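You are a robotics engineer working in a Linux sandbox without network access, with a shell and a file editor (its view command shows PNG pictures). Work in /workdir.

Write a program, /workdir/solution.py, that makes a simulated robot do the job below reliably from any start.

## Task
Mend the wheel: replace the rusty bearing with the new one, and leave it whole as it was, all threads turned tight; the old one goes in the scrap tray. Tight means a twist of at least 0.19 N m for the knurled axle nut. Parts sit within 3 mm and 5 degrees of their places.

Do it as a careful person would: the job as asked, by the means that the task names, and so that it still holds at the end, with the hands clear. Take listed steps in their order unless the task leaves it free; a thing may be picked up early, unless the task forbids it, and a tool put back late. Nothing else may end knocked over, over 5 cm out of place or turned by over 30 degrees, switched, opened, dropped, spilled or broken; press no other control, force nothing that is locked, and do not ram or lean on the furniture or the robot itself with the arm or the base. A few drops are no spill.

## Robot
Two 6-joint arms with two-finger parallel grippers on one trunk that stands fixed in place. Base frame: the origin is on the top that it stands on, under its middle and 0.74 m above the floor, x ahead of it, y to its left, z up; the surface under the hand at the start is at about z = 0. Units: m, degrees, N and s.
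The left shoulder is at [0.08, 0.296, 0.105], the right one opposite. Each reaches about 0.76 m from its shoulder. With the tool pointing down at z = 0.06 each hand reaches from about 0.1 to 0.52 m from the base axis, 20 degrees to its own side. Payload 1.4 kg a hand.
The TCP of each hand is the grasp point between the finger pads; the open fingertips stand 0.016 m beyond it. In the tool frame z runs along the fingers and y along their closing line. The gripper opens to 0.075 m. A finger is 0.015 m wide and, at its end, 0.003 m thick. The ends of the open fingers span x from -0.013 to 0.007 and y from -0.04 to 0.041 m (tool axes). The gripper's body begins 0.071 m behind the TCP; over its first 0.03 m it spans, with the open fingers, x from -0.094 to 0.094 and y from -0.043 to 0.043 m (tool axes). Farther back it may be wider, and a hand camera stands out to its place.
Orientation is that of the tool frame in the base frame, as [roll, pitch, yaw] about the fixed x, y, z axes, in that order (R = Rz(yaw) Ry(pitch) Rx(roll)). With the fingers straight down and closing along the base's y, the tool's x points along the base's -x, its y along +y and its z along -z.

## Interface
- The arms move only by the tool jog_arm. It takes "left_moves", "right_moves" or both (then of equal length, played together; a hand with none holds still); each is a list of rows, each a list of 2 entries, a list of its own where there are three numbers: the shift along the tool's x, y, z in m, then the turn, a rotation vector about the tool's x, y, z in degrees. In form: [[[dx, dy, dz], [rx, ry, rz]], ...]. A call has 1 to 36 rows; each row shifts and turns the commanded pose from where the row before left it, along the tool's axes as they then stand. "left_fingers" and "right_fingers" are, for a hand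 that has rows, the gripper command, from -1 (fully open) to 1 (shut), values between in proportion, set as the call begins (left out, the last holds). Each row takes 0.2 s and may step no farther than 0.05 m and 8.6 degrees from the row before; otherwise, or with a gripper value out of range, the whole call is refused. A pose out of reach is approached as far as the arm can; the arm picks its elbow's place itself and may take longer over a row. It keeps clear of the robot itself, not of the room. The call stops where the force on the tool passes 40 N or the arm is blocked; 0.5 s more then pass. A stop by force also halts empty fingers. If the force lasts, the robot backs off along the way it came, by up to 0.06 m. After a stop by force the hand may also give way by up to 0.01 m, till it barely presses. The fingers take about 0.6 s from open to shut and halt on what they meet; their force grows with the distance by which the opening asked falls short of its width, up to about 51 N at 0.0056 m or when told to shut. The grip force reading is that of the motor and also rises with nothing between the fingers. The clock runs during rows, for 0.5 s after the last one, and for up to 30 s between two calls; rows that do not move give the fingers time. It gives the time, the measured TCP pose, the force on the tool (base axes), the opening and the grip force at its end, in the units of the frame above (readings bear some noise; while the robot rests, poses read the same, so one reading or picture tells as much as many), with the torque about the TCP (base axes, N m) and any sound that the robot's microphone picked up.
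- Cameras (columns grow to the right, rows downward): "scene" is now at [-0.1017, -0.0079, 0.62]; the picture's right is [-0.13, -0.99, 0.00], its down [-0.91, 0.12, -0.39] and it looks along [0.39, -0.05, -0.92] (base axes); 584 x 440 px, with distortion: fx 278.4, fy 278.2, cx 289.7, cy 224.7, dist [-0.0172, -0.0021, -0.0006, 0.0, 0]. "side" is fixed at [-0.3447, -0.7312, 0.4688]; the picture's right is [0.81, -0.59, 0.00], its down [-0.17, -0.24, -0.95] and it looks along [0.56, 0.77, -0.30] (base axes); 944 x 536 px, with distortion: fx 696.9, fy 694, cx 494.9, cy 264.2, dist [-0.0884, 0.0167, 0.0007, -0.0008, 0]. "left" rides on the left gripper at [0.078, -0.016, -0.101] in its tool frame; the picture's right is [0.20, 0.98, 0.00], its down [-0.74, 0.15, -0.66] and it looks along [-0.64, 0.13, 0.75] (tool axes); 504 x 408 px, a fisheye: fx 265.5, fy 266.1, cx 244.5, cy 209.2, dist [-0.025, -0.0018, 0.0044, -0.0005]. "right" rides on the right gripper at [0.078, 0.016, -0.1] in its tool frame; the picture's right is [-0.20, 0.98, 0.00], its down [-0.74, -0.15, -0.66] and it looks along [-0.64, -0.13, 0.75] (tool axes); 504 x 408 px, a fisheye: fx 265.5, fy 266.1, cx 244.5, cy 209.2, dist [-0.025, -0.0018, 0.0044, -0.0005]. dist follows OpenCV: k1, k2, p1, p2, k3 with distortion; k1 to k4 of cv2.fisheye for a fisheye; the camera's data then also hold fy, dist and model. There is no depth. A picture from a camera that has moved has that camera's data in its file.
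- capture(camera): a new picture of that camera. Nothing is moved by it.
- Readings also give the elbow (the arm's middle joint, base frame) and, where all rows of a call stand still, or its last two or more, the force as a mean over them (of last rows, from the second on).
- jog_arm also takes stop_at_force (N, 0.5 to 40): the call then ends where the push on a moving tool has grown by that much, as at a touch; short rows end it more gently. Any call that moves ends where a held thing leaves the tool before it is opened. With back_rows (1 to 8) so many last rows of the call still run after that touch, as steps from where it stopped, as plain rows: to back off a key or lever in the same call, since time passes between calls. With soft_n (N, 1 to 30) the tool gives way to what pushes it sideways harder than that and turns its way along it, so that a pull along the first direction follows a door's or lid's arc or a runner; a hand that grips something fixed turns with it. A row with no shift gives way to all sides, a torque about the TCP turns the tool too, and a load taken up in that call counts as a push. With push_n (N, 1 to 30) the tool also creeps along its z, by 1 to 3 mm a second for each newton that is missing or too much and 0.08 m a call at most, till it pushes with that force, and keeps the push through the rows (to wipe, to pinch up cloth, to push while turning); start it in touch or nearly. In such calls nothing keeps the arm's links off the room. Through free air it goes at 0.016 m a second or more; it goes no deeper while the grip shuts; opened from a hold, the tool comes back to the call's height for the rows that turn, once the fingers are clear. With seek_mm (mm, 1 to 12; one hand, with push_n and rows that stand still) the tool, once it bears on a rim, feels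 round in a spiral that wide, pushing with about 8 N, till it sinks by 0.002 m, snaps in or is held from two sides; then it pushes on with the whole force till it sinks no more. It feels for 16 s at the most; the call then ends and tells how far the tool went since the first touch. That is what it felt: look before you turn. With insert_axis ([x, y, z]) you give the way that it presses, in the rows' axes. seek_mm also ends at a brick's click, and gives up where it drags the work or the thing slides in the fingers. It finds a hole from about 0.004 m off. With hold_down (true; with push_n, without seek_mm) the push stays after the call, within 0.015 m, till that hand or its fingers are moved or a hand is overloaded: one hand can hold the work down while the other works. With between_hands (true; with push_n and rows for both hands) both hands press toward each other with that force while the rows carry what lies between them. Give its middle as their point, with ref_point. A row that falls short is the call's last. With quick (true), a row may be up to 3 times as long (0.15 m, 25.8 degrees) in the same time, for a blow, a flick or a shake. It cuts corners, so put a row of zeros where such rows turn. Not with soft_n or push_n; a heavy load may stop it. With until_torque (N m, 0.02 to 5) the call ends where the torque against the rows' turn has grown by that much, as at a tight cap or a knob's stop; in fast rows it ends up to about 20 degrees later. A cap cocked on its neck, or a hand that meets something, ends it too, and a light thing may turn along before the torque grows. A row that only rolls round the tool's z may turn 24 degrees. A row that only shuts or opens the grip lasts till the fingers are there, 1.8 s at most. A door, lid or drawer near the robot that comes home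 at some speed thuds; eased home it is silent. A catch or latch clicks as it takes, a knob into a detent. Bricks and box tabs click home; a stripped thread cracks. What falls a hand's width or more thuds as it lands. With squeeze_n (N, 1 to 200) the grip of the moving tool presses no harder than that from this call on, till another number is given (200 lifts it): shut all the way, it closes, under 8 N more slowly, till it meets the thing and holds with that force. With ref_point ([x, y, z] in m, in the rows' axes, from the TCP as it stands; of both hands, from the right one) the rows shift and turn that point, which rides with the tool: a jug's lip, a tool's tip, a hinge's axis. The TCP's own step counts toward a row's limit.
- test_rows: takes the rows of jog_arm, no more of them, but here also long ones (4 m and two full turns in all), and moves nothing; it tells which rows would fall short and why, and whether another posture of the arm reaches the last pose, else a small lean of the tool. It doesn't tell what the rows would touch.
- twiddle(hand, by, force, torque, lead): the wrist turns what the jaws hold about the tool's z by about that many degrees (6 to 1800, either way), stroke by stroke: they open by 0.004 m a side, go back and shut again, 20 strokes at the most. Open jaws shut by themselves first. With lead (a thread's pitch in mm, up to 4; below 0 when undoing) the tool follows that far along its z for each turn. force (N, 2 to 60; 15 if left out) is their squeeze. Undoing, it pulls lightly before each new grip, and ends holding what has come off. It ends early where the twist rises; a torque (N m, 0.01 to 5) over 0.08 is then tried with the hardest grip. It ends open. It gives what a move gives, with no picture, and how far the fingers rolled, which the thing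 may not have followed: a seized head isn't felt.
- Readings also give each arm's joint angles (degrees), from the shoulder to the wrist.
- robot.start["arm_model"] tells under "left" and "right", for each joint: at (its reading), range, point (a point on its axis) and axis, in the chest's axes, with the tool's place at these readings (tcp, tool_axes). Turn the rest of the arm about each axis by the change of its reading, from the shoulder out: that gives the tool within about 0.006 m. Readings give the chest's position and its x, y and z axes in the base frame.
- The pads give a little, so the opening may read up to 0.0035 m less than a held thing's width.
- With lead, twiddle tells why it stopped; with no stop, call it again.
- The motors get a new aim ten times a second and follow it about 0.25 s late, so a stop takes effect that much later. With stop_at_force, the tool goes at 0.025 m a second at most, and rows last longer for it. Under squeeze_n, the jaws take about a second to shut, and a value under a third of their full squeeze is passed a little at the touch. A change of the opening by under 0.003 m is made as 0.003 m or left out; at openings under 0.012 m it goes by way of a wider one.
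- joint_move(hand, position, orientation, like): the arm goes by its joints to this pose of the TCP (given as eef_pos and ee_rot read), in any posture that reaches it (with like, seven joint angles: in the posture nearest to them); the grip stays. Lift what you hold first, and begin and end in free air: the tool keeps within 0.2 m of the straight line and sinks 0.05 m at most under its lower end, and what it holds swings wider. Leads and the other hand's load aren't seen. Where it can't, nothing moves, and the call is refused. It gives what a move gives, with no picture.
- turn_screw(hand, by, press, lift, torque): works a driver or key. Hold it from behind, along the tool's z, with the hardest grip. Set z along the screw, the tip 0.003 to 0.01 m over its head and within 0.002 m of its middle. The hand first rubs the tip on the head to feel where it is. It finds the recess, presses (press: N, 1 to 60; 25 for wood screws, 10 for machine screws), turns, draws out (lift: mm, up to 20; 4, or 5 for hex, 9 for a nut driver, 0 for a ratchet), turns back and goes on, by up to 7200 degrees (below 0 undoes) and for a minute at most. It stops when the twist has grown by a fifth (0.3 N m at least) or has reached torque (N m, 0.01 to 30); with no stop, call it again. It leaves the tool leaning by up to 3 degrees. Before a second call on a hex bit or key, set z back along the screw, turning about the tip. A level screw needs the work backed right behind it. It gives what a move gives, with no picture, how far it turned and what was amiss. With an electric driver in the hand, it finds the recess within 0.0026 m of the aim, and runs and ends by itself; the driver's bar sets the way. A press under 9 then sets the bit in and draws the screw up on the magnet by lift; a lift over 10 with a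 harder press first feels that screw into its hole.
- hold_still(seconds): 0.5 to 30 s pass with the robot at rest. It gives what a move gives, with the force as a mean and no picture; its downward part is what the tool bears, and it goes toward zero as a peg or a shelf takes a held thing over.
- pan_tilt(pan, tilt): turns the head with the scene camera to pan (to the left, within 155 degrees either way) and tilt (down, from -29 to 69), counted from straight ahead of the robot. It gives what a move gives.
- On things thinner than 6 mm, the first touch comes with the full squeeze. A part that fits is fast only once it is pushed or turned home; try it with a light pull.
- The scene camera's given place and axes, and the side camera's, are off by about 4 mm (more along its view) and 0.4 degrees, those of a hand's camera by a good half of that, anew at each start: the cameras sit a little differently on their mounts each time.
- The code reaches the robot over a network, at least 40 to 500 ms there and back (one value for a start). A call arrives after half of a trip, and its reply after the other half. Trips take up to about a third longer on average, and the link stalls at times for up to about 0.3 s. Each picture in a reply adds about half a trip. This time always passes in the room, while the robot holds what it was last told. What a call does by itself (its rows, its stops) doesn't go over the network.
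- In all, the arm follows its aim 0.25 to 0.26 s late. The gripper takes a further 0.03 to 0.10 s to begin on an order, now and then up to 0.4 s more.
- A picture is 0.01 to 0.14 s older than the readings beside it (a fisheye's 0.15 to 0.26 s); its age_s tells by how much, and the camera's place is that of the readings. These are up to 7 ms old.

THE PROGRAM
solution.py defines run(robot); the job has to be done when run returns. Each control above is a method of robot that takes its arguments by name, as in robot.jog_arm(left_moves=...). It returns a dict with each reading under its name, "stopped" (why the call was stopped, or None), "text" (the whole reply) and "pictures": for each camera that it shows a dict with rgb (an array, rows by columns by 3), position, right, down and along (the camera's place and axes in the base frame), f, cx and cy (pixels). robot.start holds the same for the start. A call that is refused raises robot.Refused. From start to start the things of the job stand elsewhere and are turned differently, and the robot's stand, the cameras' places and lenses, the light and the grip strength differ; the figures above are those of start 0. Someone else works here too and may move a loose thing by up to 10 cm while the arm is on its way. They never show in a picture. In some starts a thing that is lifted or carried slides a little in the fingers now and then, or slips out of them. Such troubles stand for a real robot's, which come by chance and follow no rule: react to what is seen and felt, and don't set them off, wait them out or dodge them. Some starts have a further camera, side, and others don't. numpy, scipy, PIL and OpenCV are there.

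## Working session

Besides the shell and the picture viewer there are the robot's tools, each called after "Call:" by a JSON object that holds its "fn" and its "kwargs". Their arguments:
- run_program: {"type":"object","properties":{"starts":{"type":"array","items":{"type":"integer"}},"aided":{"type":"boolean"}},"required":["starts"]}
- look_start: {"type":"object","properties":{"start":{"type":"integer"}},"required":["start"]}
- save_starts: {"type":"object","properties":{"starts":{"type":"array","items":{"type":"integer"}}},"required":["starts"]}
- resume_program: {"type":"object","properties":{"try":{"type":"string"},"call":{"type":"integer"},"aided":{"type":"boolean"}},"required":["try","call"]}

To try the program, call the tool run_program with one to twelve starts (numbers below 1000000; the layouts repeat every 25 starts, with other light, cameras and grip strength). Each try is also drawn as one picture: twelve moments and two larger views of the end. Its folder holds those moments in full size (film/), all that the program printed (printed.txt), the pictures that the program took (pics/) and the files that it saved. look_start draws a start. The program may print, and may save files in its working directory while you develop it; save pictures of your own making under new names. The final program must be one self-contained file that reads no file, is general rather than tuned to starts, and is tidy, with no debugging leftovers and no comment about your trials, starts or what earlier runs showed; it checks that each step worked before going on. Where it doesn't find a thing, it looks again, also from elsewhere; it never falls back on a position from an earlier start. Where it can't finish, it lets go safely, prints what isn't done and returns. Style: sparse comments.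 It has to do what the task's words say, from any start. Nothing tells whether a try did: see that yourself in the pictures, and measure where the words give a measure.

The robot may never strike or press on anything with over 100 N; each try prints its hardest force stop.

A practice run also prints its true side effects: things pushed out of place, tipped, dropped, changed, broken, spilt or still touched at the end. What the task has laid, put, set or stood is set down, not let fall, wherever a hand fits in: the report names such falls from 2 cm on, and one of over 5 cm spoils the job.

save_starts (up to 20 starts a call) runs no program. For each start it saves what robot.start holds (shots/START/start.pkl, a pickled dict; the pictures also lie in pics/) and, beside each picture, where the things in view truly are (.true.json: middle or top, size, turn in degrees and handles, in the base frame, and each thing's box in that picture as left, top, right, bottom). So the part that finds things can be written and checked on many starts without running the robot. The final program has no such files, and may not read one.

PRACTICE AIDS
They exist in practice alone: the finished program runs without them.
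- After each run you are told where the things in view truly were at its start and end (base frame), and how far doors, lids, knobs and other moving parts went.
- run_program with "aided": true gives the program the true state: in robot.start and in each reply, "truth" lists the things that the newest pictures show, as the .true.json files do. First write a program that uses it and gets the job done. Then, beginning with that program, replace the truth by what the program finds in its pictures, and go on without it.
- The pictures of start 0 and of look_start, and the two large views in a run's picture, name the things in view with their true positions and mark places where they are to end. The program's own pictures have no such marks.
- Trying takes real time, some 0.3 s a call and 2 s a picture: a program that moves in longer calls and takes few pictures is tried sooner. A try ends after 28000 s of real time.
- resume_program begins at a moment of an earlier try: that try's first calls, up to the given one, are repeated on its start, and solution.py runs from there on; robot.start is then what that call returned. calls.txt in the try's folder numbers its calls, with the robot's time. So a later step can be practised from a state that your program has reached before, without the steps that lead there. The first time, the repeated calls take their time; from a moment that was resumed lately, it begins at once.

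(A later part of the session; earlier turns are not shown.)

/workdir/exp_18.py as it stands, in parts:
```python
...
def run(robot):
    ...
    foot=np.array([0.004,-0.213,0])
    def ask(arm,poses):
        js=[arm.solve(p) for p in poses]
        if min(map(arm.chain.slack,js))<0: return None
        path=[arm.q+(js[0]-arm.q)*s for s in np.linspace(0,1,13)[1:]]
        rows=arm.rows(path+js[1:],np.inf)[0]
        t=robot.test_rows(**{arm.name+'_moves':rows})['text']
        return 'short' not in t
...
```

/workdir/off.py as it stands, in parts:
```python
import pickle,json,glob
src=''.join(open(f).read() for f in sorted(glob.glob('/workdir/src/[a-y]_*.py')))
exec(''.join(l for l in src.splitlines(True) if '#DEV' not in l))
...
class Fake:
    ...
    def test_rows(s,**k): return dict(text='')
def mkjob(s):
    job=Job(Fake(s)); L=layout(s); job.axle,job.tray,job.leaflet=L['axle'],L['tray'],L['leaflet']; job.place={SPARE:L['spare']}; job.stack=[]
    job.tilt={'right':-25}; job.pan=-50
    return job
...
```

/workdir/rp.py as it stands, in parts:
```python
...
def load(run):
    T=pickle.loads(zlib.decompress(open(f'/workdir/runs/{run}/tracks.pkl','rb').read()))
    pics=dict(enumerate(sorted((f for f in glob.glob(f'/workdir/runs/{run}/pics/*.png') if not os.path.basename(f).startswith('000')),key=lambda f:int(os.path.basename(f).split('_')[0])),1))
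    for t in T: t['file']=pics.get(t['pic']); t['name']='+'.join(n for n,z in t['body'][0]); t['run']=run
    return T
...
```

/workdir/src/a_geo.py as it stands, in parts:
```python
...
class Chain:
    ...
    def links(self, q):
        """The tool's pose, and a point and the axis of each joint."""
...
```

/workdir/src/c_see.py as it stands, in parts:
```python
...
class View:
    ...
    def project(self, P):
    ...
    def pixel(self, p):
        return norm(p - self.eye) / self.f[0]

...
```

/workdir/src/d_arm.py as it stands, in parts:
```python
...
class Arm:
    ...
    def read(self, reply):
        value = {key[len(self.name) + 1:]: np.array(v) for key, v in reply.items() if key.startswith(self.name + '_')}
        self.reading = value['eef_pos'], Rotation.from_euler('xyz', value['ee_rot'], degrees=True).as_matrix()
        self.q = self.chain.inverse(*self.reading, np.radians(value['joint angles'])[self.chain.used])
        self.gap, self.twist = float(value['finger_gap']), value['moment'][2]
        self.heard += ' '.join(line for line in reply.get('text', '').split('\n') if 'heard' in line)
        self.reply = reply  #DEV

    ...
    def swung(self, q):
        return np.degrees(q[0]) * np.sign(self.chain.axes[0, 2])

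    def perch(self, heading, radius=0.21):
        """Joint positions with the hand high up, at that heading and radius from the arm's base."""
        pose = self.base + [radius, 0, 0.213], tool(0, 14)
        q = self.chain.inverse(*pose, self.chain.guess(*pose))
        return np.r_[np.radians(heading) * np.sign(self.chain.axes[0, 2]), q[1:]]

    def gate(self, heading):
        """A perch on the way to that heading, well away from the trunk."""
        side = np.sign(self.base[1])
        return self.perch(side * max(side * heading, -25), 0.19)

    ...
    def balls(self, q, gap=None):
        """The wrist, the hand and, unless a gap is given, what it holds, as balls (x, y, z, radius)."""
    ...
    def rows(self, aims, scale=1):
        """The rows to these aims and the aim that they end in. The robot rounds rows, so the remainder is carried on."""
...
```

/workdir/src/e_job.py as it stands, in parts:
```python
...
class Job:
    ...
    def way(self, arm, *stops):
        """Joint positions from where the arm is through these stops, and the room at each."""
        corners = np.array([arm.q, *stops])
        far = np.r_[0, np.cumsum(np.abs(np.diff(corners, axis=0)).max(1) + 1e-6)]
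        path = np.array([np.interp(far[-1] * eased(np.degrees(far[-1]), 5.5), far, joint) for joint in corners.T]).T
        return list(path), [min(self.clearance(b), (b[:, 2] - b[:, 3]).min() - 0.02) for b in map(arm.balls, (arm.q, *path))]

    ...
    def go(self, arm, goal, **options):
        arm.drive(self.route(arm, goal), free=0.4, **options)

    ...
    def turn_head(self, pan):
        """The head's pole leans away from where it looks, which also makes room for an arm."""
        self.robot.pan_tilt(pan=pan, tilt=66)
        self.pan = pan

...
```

Call:
{"fn": "run_program", "kwargs": {"starts": [18,43,143,168], "aided": true}}

```text
start 18: the program ran to its end; ended at 157 s after 304 calls; force stops 1, the hardest at 40 N; side effects: none; picture: runs/043_start18/film.png
truly, at the start (base frame, m): bearing middle [0.004, -0.213, 0.008], turned 171.0 degrees; sack truck wheel middle [0.165, 0.0, 0.071], turned -90.0 degrees; bearing middle [0.165, 0.0, 0.1], turned -90.0 degrees; spacer collar middle [0.165, 0.0, 0.113], turned -90.0 degrees; knurled axle nut middle [0.165, 0.0, 0.127], turned -90.0 degrees; hub cap middle [0.165, 0.0, 0.144], turned -90.0 degrees; scrap tray inside top [0.26, -0.27, 0.004], turned -90.0 degrees; scrap tray middle [0.26, -0.27, 0.018], turned -90.0 degrees; leaflet middle [0.367, 0.088, 0.133], turned -91.0 degrees; bolt keep middle [0.315, 0.7, 0.012], turned -86.0 degrees; deadbolt middle [0.665, -0.06, 0.01], turned -11.0 degrees; door key middle [0.429, 0.785, 0.042], turned -90.0 degrees
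truly, at the end (base frame, m): bearing middle [-0.012, -0.214, 0.008], turned 174.0 degrees; sack truck wheel middle [0.165, 0.0, 0.071], turned -90.0 degrees; bearing middle [0.165, 0.0, 0.1], turned -90.0 degrees; spacer collar middle [0.165, 0.0, 0.113], turned -90.0 degrees; knurled axle nut middle [0.165, 0.0, 0.127], turned -90.0 degrees; hub cap middle [0.165, 0.0, 0.144], turned -90.0 degrees; bolt keep middle [0.315, 0.7, 0.012], turned -86.0 degrees; scrap tray middle [0.26, -0.27, 0.018], turned -90.0 degrees; door key middle [0.429, 0.785, 0.042], turned -90.0 degrees; lock cover middle [0.305, 0.84, 0.007], turned -90.0 degrees
601, in run
    if skip_step(job, i, name): continue  #DEV
       ~~~~~~~~~^^^^^^^^^^^^^^
  File "solution.py", line 1714, in skip_step
    job.shift(job.right, SPARE, job.put_on)
    ~~~~~~~~~^^^^^^^^^^^^^^^^^^^^^^^^^^^^^^
  File "solution.py", line 1564, in shift
    raise Trouble(f'the {part.name} could not be put in its place')
<run_path>.Trouble: the new bearing could not be put in its place

start 43: the program ran to its end; ended at 203 s after 158 calls; force stops 0; side effects: none; picture: runs/043_start43/film.png
truly, at the start (base frame, m): bearing middle [0.004, -0.213, 0.008], turned 171.0 degrees; sack truck wheel middle [0.165, 0.0, 0.071], turned -90.0 degrees; bearing middle [0.165, 0.0, 0.1], turned -90.0 degrees; spacer collar middle [0.165, 0.0, 0.113], turned -90.0 degrees; knurled axle nut middle [0.165, 0.0, 0.127], turned -90.0 degrees; hub cap middle [0.165, 0.0, 0.144], turned -90.0 degrees; scrap tray inside top [0.26, -0.27, 0.004], turned -90.0 degrees; scrap tray middle [0.26, -0.27, 0.018], turned -90.0 degrees; leaflet middle [0.367, 0.089, 0.133], turned -91.0 degrees; bolt keep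 middle [0.315, 0.7, 0.012], turned -86.0 degrees; deadbolt middle [0.665, -0.06, 0.01], turned -11.0 degrees; door key middle [0.429, 0.785, 0.042], turned -90.0 degrees
truly, at the end (base frame, m): bearing middle [-0.005, -0.193, 0.008], turned 165.0 degrees; sack truck wheel middle [0.165, 0.0, 0.071], turned -90.0 degrees; bearing middle [0.165, 0.0, 0.1], turned -90.0 degrees; spacer collar middle [0.165, 0.0, 0.113], turned -90.0 degrees; knurled axle nut middle [0.165, 0.0, 0.127], turned -90.0 degrees; hub cap middle [0.165, 0.0, 0.144], turned -90.0 degrees; scrap tray inside top [0.26, -0.27, 0.004], turned -90.0 degrees; scrap tray middle [0.26, -0.27, 0.018], turned -90.0 degrees; bolt keep middle [0.315, 0.7, 0.012], turned -86.0 degrees; leaflet middle [0.367, 0.089, 0.133], turned -91.0 degrees; door key middle [0.429, 0.785, 0.042], turned -90.0 degrees; lock cover middle [0.305, 0.84, 0.007], turned -90.0 degrees
601, in run
    if skip_step(job, i, name): continue  #DEV
       ~~~~~~~~~^^^^^^^^^^^^^^
  File "solution.py", line 1714, in skip_step
    job.shift(job.right, SPARE, job.put_on)
    ~~~~~~~~~^^^^^^^^^^^^^^^^^^^^^^^^^^^^^^
  File "solution.py", line 1564, in shift
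    raise Trouble(f'the {part.name} could not be put in its place')
<run_path>.Trouble: the new bearing could not be put in its place

start 143: the simulator could not run this start; take another

start 168: the simulator could not run this start; take another
```

```bash
cd /workdir && for s in 18 43 143 168; do grep -v "  try\|route" runs/043_start$s/log.txt | tail -n +11 | cut -c1-150 | grep -v '^  [F ] *[a-zA-Z_~]' | head -36; echo; done
```

```text
  45 postures {'left': 13, 'right': -25} 85
  51   approach [   8. -212.    0.] [ 2.7  0.3 -1.1 -1.6  1.2 -0.6] pan -88
  51   chose tilt -25 yaw -20 aside -55 room 35 passing 47 grade 5
  68   fit new bearing q=0.86 [ 5.5 -3.   1.7] [-0.3 -0. ] pic 11
  70   fit new bearing q=0.93 [0.1 1.2 0.5] [-0.1  0.2] pic 12
  72   settle [ 1.1 -2.3  8.3] [-0.8 -0.4 -0.2]
  73   settle [ 1.  -2.6  8.3] [-0.9 -0.4  0. ]
  74   !! right hand out of reach, approached as far as the arm can: row 2 (row 2: the arm would meet the robot's body; short by 0.004 m and 1.0 degre
new bearing: the right arm fell short
  86   approach [  12.8 -213.2    0. ] [ 2.7  0.3 -0.8 -2.1  1.1 -0.6] pan -87
  86   chose tilt -25 yaw -10 aside -55 room 23 passing 41 grade 5
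 100   fit new bearing q=0.80 [-0.2 -2.1 -0.3] [-0.1  0.2] pic 13
 102   fit new bearing q=0.95 [-0.7  0.5  0.8] [0.2 0.2] pic 14
 105   settle [ 1.  -1.5  8.4] [-0.5 -0.5 -0.1]
 106   settle [ 1.1 -1.4  8.4] [-0.6 -0.5 -0.1]
 108   dragged TRUE [ -15 -232    0] t0 y176 [1.3, 0.6, 8.3]
 118   approach [ -16.8 -224.     0. ] [ 2.7  0.3 -0.8 -2.2  1.1 -0.6] pan -87
 118   chose tilt -25 yaw 80 aside 55 room 53 passing 53 grade 5
 140   fit new bearing q=0.90 [ 8.5 -8.8  2.1] [0.2 0.5] pic 16
 142   fit new bearing q=0.89 [-1.3 -0.7  1.5] [ 0.3 -0.1] pic 17
 144   settle [3.5 1.8 7.2] [ 0.6 -1.4  0.6]
 145   settle [3.9 1.7 6.9] [ 0.4 -1.3  0.4]
 148   dragged TRUE [ -12 -214    0] t0 y174 [1.7, -0.3, 8.9]
 157   !! the right forearm leant on something, up to 46 N hardest press of base, trunk or arm so far: 46 N stopped in row 23 (right hand): the force 
new bearing: stopped in row 23 (right hand): the force on the tool passed its limit at 40 N (the readings are from after the stop) (forearm on the rob
new bearing: it found no way there; nothing moved
Traceback (most recent call last):
<run_path>.Trouble: the new bearing could not be put in its place


  57 postures {'left': 13, 'right': -25} 85
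  64   approach [   6. -216.    0.] [ 1.9 -0.7 -0.1 -1.2  1.2 -1.8] pan -88
  64   chose tilt -25 yaw 100 aside 55 room 38 passing 29 grade 5
 102   fit new bearing q=0.98 [12.3  3.5  5.2] [-0.1  0.3] pic 11
 105   fit new bearing q=0.95 [-0.5 -0.4  1.2] [ 0.3 -0.3] pic 12
 108   settle [0.6 0.9 7. ] [ 0.5 -0.8  0.8]
 109   settle [0.8 0.9 6.6] [ 0.5 -0.7  0.5]
 113   dragged TRUE [   0 -195    0] t0 y170 [0.1, -3.8, 9.7]
 124   approach [  -1.7 -193.2    0. ] [ 1.9 -0.8  1.1 -2.3  0.9 -0.9] pan -90
 124   chose tilt -25 yaw 60 aside 0 room 31 passing 32 grade 7
 137   fit new bearing q=0.92 [15.8 -6.3  0.2] [0. 0.] pic 14
 139   !! right hand out of reach, approached as far as the arm can: row 2 (row 2: the arm would meet the robot's body; short by 0.003 m and 0.0 degre
new bearing: the right arm fell short
 152   approach [  14.  -199.4    0. ] [ 1.9 -0.7  1.1 -2.4  0.9 -1. ] pan -86
 152   chose tilt -31 yaw 40 aside 0 room 24 passing 29 grade 7
 164   fit new bearing q=0.89 [ 0.2 -1.9  0.1] [0.1 0.1] pic 15
 167   fit new bearing q=0.92 [-1.2 -0.3  1.1] [-0.1 -0.2] pic 16
 170   settle [ 1.6 -0.5  1.5] [-0.1 -0.  -0. ]
 172   grip new bearing gap 40.3 57.0 TRUE [  -1 -197    0] t0 y169
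 174   !! right hand out of reach, approached as far as the arm can: row 2 (row 2: the arm would meet the robot's body; short by 0.013 m and 1.0 degre
new bearing: the right arm fell short
 175   !! right hand out of reach, approached as far as the arm can: row 2 (row 2: the arm would meet the robot's body; short by 0.008 m and 0.0 degre
 175   gap change 40.3 -> 41.1 0.0
the right arm fell short
 178   !! stopped in row 1 (right hand): the held thing left the tool; the commanded pose is now the measured one gap 0.0
 178   gap change 41.1 -> 0.0 41.2
the new bearing slipped out
new bearing: the new bearing slipped out
 195   !! right hand out of reach, approached as far as the arm can: row 2 (row 2: the arm would meet the robot's body; short by 0.045 m and 1.0 degre
the right arm fell short
Traceback (most recent call last):
<run_path>.Trouble: the new bearing could not be put in its place



grep: runs/043_start143/log.txt: No such file or directory
grep: runs/043_start168/log.txt: No such file or directory
```

```bash
cd /workdir && grep -v "  try" runs/043_start18/log.txt | grep -A8 "TRUE \[ -12" | cut -c1-420; grep -v "  try" runs/043_start43/log.txt | grep -A14 "grip new" | cut -c1-300; tail -12 runs/043_start43/calls.txt
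```

```text
 148   dragged TRUE [ -12 -214    0] t0 y174 [1.7, -0.3, 8.9]
 152 route right [ 240.8 -208.   214.2] vias 0 room 13
 152 route right [ 240.8 -208.   214.2] vias 1 room 39
 157   !! the right forearm leant on something, up to 46 N hardest press of base, trunk or arm so far: 46 N stopped in row 23 (right hand): the force on the tool passed its limit at 40 N (the readings are from after the stop) (forearm on the robot's body); the commanded pose is now the measured one gap 74.9
new bearing: stopped in row 23 (right hand): the force on the tool passed its limit at 40 N (the readings are from after the stop) (forearm on the robot's body); the commanded pose is now the measured one
new bearing: it found no way there; nothing moved
Traceback (most recent call last):
  File "solution.py", line 1734, in run
    _run(Spy(robot))
new bearing: the right arm fell short
 175   !! right hand out of reach, approached as far as the arm can: row 2 (row 2: the arm would meet the robot's body; short by 0.008 m and 0.0 degrees) gap 41.1
 175   gap change 40.3 -> 41.1 0.0
the right arm fell short
 175 route right [ 278.4 -296.2  211.3] vias 0 room -50
 175 route right [ 278.4 -296.2  211.3] vias 1 room -35
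 175 route right [ 278.4 -296.2  211.3] vias 1 room -15
 175 route right [ 278.4 -296.2  211.3] vias 1 room -57
 175 route right [ 278.4 -296.2  211.3] vias 1 room -4
 178   !! stopped in row 1 (right hand): the held thing left the tool; the commanded pose is now the measured one gap 0.0
 178   gap change 41.1 -> 0.0 41.2
the new bearing slipped out
 179 route right [164.3  -4.4 179.9] vias 0 room -52
147 177.6 s jog_arm
148 178.7 s joint_move
149 179.1 s test_rows
150 179.6 s test_rows
151 180.0 s test_rows
152 188.2 s jog_arm
153 191.6 s jog_arm
154 193.6 s jog_arm
155 194.9 s jog_arm
156 195.3 s test_rows
157 200.6 s jog_arm
158 202.9 s pan_tilt
```

View /workdir/runs/043_start18/film.png

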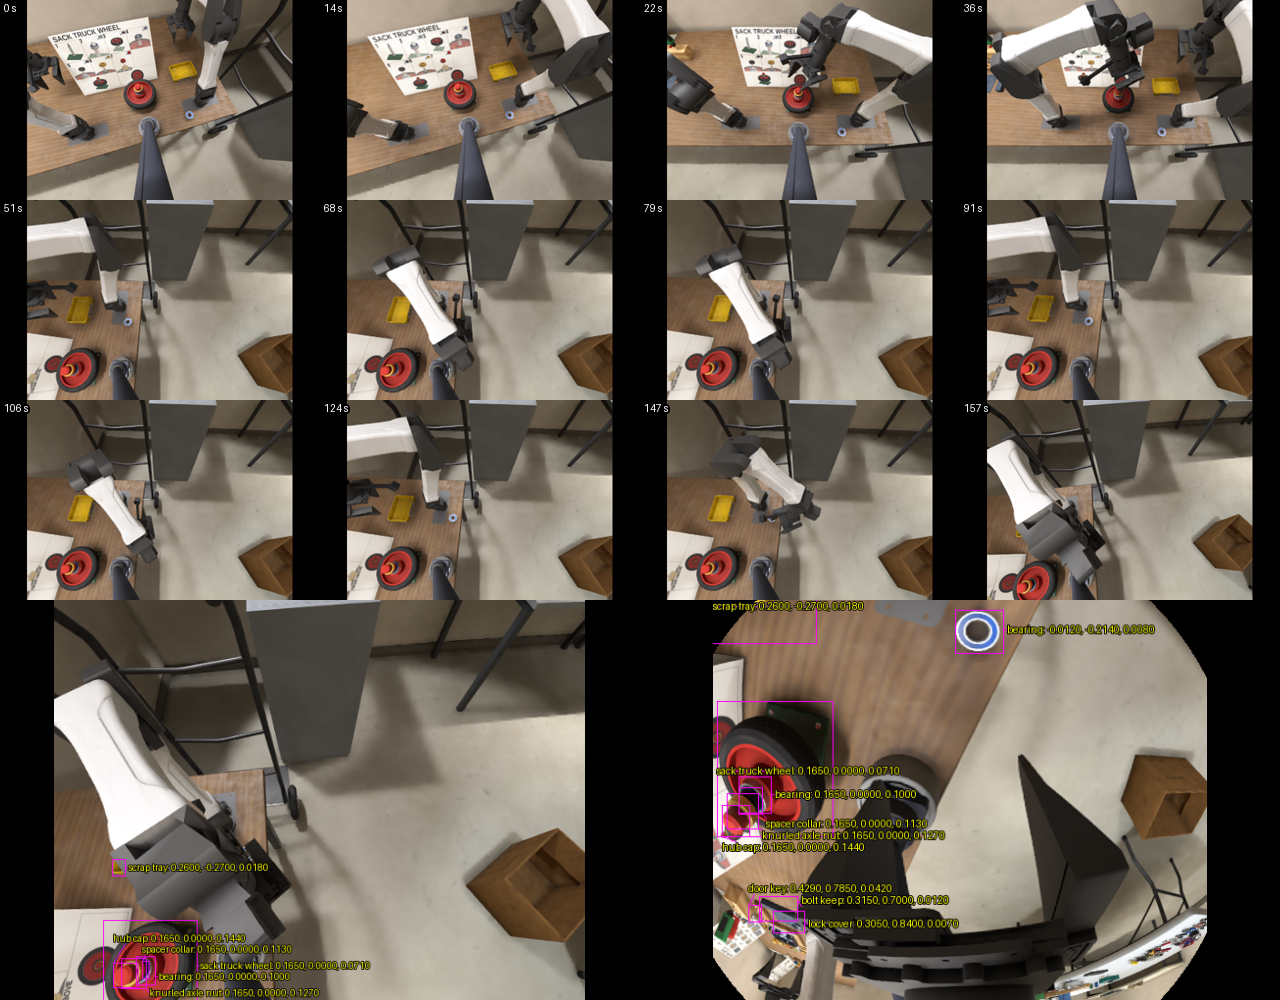

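```bash
cd /workdir && tail -8 runs/043_start18/calls.txt; cat > solution.py <<'E'
def run(robot):
    from PIL import Image
    print(robot.start['text'][:1200])
    r=robot.capture(camera='side')
E
```

```text
296 145.4 s jog_arm
297 146.6 s jog_arm
298 147.9 s jog_arm
299 148.0 s capture
300 150.6 s jog_arm
301 151.7 s pan_tilt
302 151.8 s test_rows
303 157.0 s jog_arm
```

Call:
{"fn": "resume_program", "kwargs": {"try": "043_start18", "call": 303, "aided": true}}

```text
start 18: the program ran to its end; ended at 157 s after 1 calls; force stops 1, the hardest at 40 N; side effects: none; picture: runs/044_start18/film.png
truly, at the start (base frame, m): bearing middle [0.004, -0.213, 0.008], turned 171.0 degrees; sack truck wheel middle [0.165, 0.0, 0.071], turned -90.0 degrees; bearing middle [0.165, 0.0, 0.1], turned -90.0 degrees; spacer collar middle [0.165, 0.0, 0.113], turned -90.0 degrees; knurled axle nut middle [0.165, 0.0, 0.127], turned -90.0 degrees; hub cap middle [0.165, 0.0, 0.144], turned -90.0 degrees; scrap tray inside top [0.26, -0.27, 0.004], turned -90.0 degrees; scrap tray middle [0.26, -0.27, 0.018], turned -90.0 degrees; leaflet middle [0.367, 0.088, 0.133], turned -91.0 degrees; bolt keep middle [0.315, 0.7, 0.012], turned -86.0 degrees; deadbolt middle [0.665, -0.06, 0.01], turned -11.0 degrees; door key middle [0.429, 0.785, 0.042], turned -90.0 degrees
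truly, at the end (base frame, m): bearing middle [-0.012, -0.214, 0.008], turned 174.0 degrees; sack truck wheel middle [0.165, 0.0, 0.071], turned -90.0 degrees; bearing middle [0.165, 0.0, 0.1], turned -90.0 degrees; spacer collar middle [0.165, 0.0, 0.113], turned -90.0 degrees; knurled axle nut middle [0.165, 0.0, 0.127], turned -90.0 degrees; hub cap middle [0.165, 0.0, 0.144], turned -90.0 degrees; bolt keep middle [0.315, 0.7, 0.012], turned -86.0 degrees; scrap tray middle [0.26, -0.27, 0.018], turned -90.0 degrees; door key middle [0.429, 0.785, 0.042], turned -90.0 degrees; lock cover middle [0.305, 0.84, 0.007], turned -90.0 degrees
clock: 157.0
left_eef_pos: [0.1591, 0.4804, 0.2124]
left_ee_rot: [179.2, 13.7, -120.3]
left_contact_force: [-0.5, 0.3, 0.2]
left_moment: [0.02, 0.0, 0.02]
left_finger_gap: 0.0749
left_grasp_force: 0.0
left_joint angles: [-60.5, -13.7, 0.0, 95.3, 84.5, 90.6, -0.8]
left_elbow: [0.0391, 0.263, 0.362]
right_eef_pos: [-0.0059, -0.1519, 0.1727]
right_ee_rot: [-178.0, -2.7, -57.0]
right_contact_force: [-16.5, -13.4, -6.4]
right_moment: [-0.23, -0.23, -0.04]
right_finger_gap: 0.0749
right_grasp_force: 0.0
right_joint angles: [117.7, -11.4, 0.0, 104.5, 89.4, 92.2, -5.2]
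right_elbow: [0.0751, -0.3279, 0.364]
right joints allow a turn about the tool's z of: [0.0, 0.0]
the right forearm leant on something, up to 46 N
chest position: [0.0002, 0.0, 0.1051]
chest axes: [[1.0, 0.0, 0.0], [0.0, 1.0, 0.0], [0.0, 0.0, 1.0]]
head pan, tilt: [-96.9, 66.0]
hardest press of base, trunk or arm so far: 46 N
stops so far: 1, the hardest at 40 N
stopped in row 23 (right hand): the force on the tool passed its limit at 40 N (the readings are from after the stop) (forearm on the robot's body); the commanded pose is now the measured one
```

```bash
cd /workdir && ls runs/044_start18/pics/; cp $(ls runs/044_start18/pics/*side.png | tail -1) m.png; python3 - <<'E'
import json,glob
for f in sorted(glob.glob('/workdir/runs/04[34]_start18/film/*.json'))[-2:]+sorted(glob.glob('/workdir/runs/044_start18/pics/*scene.json')): print(f,open(f).read()[:300])
E
```

```text
325_side.json
325_side.png
```

View /workdir/m.png

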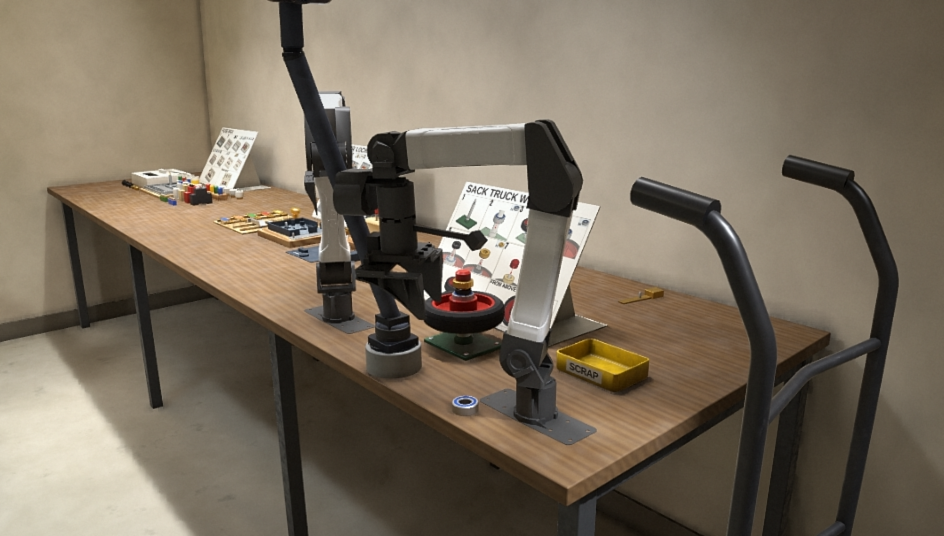

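```bash
cd /workdir && python3 - <<'E'
s=open('exp_18.py').read()
a=s.index("    def ask(")
s=s[:a]+'''    arm=job.right; job.go(arm,arm.gate(100))
    for pan in (0,-50,-97,90):
        job.turn_head(pan); line='pan %4d '%pan
        pic=robot.capture(camera='scene')['pictures']['scene']
        for h in range(60,141,10):
            rs=np.arange(0.16,0.36,0.01)
            path=[arm.q+(arm.perch(h,0.16)-arm.q)*s for s in np.linspace(0,1,15)[1:]]+[arm.perch(h,r) for r in rs]
            t=robot.test_rows(**{'right_moves':arm.rows(path,np.inf)[0]})['text']
            n=int(re.findall(r'\\(row (\\d+)',t)[0]) if 'short' in t else 0
            line+=' %3d:%s'%(h,'  ok ' if not n else 'arc%2d'%n if n<15 else '%.2f '%rs[n-15])
        out.append(line+str(np.round(pic['position'],2)))
    open('log.txt','w').write('\\n'.join(out)+'\\n')
'''
open('exp_18b.py','w').write(s)
import glob
src=''.join(open(f).read() for f in sorted(glob.glob('/workdir/src/[a-y]_*.py')))
open('/workdir/solution.py','w').write(''.join(l for l in src.splitlines(True) if '#DEV' not in l)+s)
E
```

```text
(no output)
```

Call:
{"fn": "run_program", "kwargs": {"starts": [18], "aided": true}}

```text
start 18: the program ran to its end; ended at 24 s after 54 calls; force stops 0; side effects: none; picture: runs/045_start18/film.png
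truly, at the start (base frame, m): bearing middle [0.004, -0.213, 0.008], turned 171.0 degrees; sack truck wheel middle [0.165, 0.0, 0.071], turned -90.0 degrees; bearing middle [0.165, 0.0, 0.1], turned -90.0 degrees; spacer collar middle [0.165, 0.0, 0.113], turned -90.0 degrees; knurled axle nut middle [0.165, 0.0, 0.127], turned -90.0 degrees; hub cap middle [0.165, 0.0, 0.144], turned -90.0 degrees; scrap tray inside top [0.26, -0.27, 0.004], turned -90.0 degrees; scrap tray middle [0.26, -0.27, 0.018], turned -90.0 degrees; leaflet middle [0.367, 0.088, 0.133], turned -91.0 degrees; bolt keep middle [0.315, 0.7, 0.012], turned -86.0 degrees; deadbolt middle [0.665, -0.06, 0.01], turned -11.0 degrees; door key middle [0.429, 0.785, 0.042], turned -90.0 degrees
truly, at the end (base frame, m): bearing middle [0.004, -0.213, 0.008], turned 171.0 degrees; sack truck wheel middle [0.165, 0.0, 0.071], turned -90.0 degrees; bearing middle [0.165, 0.0, 0.1], turned -90.0 degrees; spacer collar middle [0.165, 0.0, 0.113], turned -90.0 degrees; knurled axle nut middle [0.165, 0.0, 0.127], turned -90.0 degrees; hub cap middle [0.165, 0.0, 0.144], turned -90.0 degrees; scrap tray inside top [0.26, -0.27, 0.004], turned -90.0 degrees; scrap tray middle [0.26, -0.27, 0.018], turned -90.0 degrees; leaflet middle [0.367, 0.088, 0.133], turned -91.0 degrees; bolt keep middle [0.315, 0.7, 0.012], turned -86.0 degrees
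```

```bash
cd /workdir && cat runs/045_start18/log.txt; python3 - <<'E'
exec(open('/workdir/off.py').read().split("if __name__")[0])
import pickle
job=mkjob(18); arm=job.right
D=pickle.load(open('/workdir/runs/043_start18/drives.pkl','rb'))
q=D[-1][6]; print(np.degrees(q))
arm.q=arm.aim=arm.lead=q; arm.offset=np.radians([2.7,0.3,-0.8,-2.2,1.1,-0.6]); job.pan=-97
goal=arm.gate(130); via=arm.perch((arm.swung(q)+25)/2,0.21)
path,room=job.way(arm,via,goal)
for x,r in zip(path,room[1:]):
    p,R,pts,ax=arm.chain.links(x+arm.offset); print(np.degrees(x),p*1000,pts[3]*1000,arm.balls(x)[-1,:3]*1000,'%.0f'%(r*1000))
E
```

```text
pan    0   60:  ok   70:  ok   80:  ok   90:  ok  100:0.23  110:0.24  120:0.23  130:0.33  140:  ok [-0.1  -0.    0.62]
pan  -50   60:  ok   70:  ok   80:  ok   90:  ok  100:0.23  110:0.24  120:0.23  130:0.33  140:  ok [-0.12 -0.05  0.62]
pan  -97   60:  ok   70:  ok   80:  ok   90:  ok  100:0.23  110:0.24  120:0.23  130:0.33  140:  ok [-0.17 -0.06  0.62]
pan   90   60:  ok   70:  ok   80:  ok   90:  ok  100:0.23  110:0.24  120:0.23  130:0.33  140:  ok [-0.16  0.06  0.62]
[163.6 -10.  128.5  81.1 107.1 -46.2]
[160.9 -10.1 127.2  81.2 106.4 -44.4] [ -43.  -186.7  102.7] [-151.9 -237.9  309.3] [-206.2 -221.9  216.6] 45
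[155.6 -10.4 124.6  81.5 105.1 -40.9] [ -41.9 -179.4  109. ] [-146.5 -217.9  321.3] [-202.9 -195.4  231.2] 52
[150.3 -10.6 122.   81.7 103.8 -37.3] [ -40.2 -171.6  115.7] [-138.7 -198.7  333.4] [-196.3 -169.2  246.2] 60
[145.  -10.8 119.4  81.9 102.5 -33.8] [ -37.8 -163.2  122.9] [-128.6 -180.5  345.6] [-186.5 -143.8  261.4] 69
[139.6 -11.1 116.8  82.2 101.2 -30.2] [ -34.7 -154.4  130.5] [-116.4 -163.8  357.8] [-173.6 -119.5  276.8] 75
[134.3 -11.3 114.2  82.4  99.9 -26.6] [ -30.6 -145.2  138.7] [-102.2 -148.7  370. ] [-157.7  -96.8  292.4] 73
[129.  -11.5 111.6  82.7  98.6 -23.1] [ -25.4 -135.7  147.3] [ -86.4 -135.4  382.3] [-139.1  -76.1  308.1] 74
[123.6 -11.7 109.1  82.9  97.2 -19.5] [ -19.2 -126.2  156.5] [ -69.1 -124.3  394.4] [-118.   -57.7  323.9] 67
[118.3 -12.  106.5  83.1  95.9 -16. ] [ -11.8 -116.7  166.2] [ -50.8 -115.5  406.5] [-94.9 -42.  339.8] 52
[113.  -12.2 103.9  83.4  94.6 -12.4] [  -3.2 -107.4  176.4] [ -31.7 -109.1  418.5] [-70.  -29.2 355.7] 43
[107.6 -12.4 101.3  83.6  93.3  -8.9] [  6.7 -98.5 187.2] [ -12.1 -105.2  430.4] [-43.8 -19.5 371.6] 42
[102.3 -12.6  98.7  83.9  92.   -5.3] [ 17.8 -90.1 198.5] [   7.5 -103.8  442. ] [-16.8 -13.1 387.5] 42
[ 97.  -12.9  96.1  84.1  90.7  -1.8] [ 30.1 -82.6 210.3] [  26.8 -104.9  453.5] [ 10.7 -10.  403.2] 40
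[ 91.6 -13.1  94.9  84.3  90.   -0. ] [ 47.  -79.2 216.4] [  45.3 -106.2  459.2] [ 38.   -9.1 411.1] 45
[ 86.3 -13.5  95.1  84.4  90.   -0. ] [ 67.5 -80.4 216.5] [  63.4 -107.3  459.2] [ 65.1  -9.9 411.2] 55
[ 81.  -13.8  95.3  84.4  90.   -0. ] [ 87.7 -83.6 216.5] [  81.1 -109.9  459.3] [ 91.9 -13.1 411.2] 60
[ 75.6 -14.1  95.5  84.5  90.   -0. ] [107.4 -88.7 216.5] [  98.4 -114.2  459.3] [118.1 -18.8 411.2] 69
[ 70.3 -14.4  95.8  84.6  90.   -0. ] [126.4 -95.4 216.6] [ 115.  -120.1  459.3] [143.5 -26.9 411.3] 85
[ 65.  -14.7  96.   84.7  90.   -0. ] [ 144.5 -103.9  216.6] [ 130.9 -127.4  459.4] [167.9 -37.3 411.3] 96
[ 59.7 -15.   96.2  84.8  90.   -0. ] [ 161.7 -114.   216.6] [ 145.9 -136.1  459.4] [191.2 -49.8 411.3] 95
[ 54.3 -15.3  96.4  84.9  90.   -0. ] [ 177.7 -125.5  216.6] [ 159.9 -146.   459.4] [213.  -64.4 411.3] 97
[ 49.  -15.6  96.6  85.   90.   -0. ] [ 192.4 -138.4  216.6] [ 172.9 -157.2  459.4] [233.3 -80.8 411.3] 105
[ 43.7 -15.9  96.9  85.1  90.   -0. ] [ 205.8 -152.5  216.6] [ 184.6 -169.4  459.4] [251.8 -99.  411.3] 101
[ 38.3 -16.3  97.1  85.2  90.   -0. ] [ 217.7 -167.7  216.5] [ 195.  -182.5  459.3] [ 268.5 -118.6  411.2] 92
[ 33.  -16.6  97.3  85.3  90.   -0. ] [ 228.1 -183.8  216.5] [ 204.1 -196.5  459.3] [ 283.2 -139.7  411.2] 85
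[ 27.7 -16.9  97.5  85.4  90.   -0. ] [ 236.8 -200.7  216.5] [ 211.8 -211.1  459.3] [ 295.8 -161.9  411.2] 87
[ 25.5 -17.   97.6  85.4  90.   -0. ] [ 239.8 -207.6  216.5] [ 214.4 -217.1  459.3] [ 300.3 -171.1  411.2] 89
[ 25.  -17.   97.6  85.4  90.   -0. ] [ 240.6 -209.4  216.5] [ 215.  -218.6  459.2] [ 301.3 -173.4  411.2] 90
```

```bash
cd /workdir && cat > t_pole.py <<'E'
exec(open('/workdir/off.py').read().split("if __name__")[0])
import json,pickle
from PIL import Image
j=json.load(open('runs/044_start18/pics/325_side.json')); j['rgb']=np.array(Image.open('runs/044_start18/pics/325_side.png').convert('RGB'))
v=View(j); S=3; im=cv2.resize(j['rgb'][:,:,::-1],None,fx=S,fy=S,interpolation=cv2.INTER_CUBIC)
im=np.uint8((im/255)**0.6*255)
def ball(p,r,c):
    uv=v.project(np.array(p)); cv2.circle(im,tuple(np.int32((uv+0.5)*S)),int(r/v.pixel(np.array(p))*S),c,1)
for z in np.arange(0.09,0.62,0.05): ball([-0.31*(z-0.09),0,z],0.018,(0,255,0))
ball([0,0,0.02],0.04,(0,255,0))
job=mkjob(18); arm=job.right; arm.offset=np.radians([2.7,0.3,-0.8,-2.2,1.1,-0.6])
q=np.radians([117.7,-11.4,104.5,89.4,92.2,-5.2])
for b in arm.balls(q): ball(b[:3],b[3],(0,255,255))
for p in arm.chain.links(q+arm.offset)[2]: ball(p,0.003,(0,0,255))
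cv2.imwrite('m.png',im[0:1300,700:1900])
E
python3 t_pole.py
```

```text
(no output)
```

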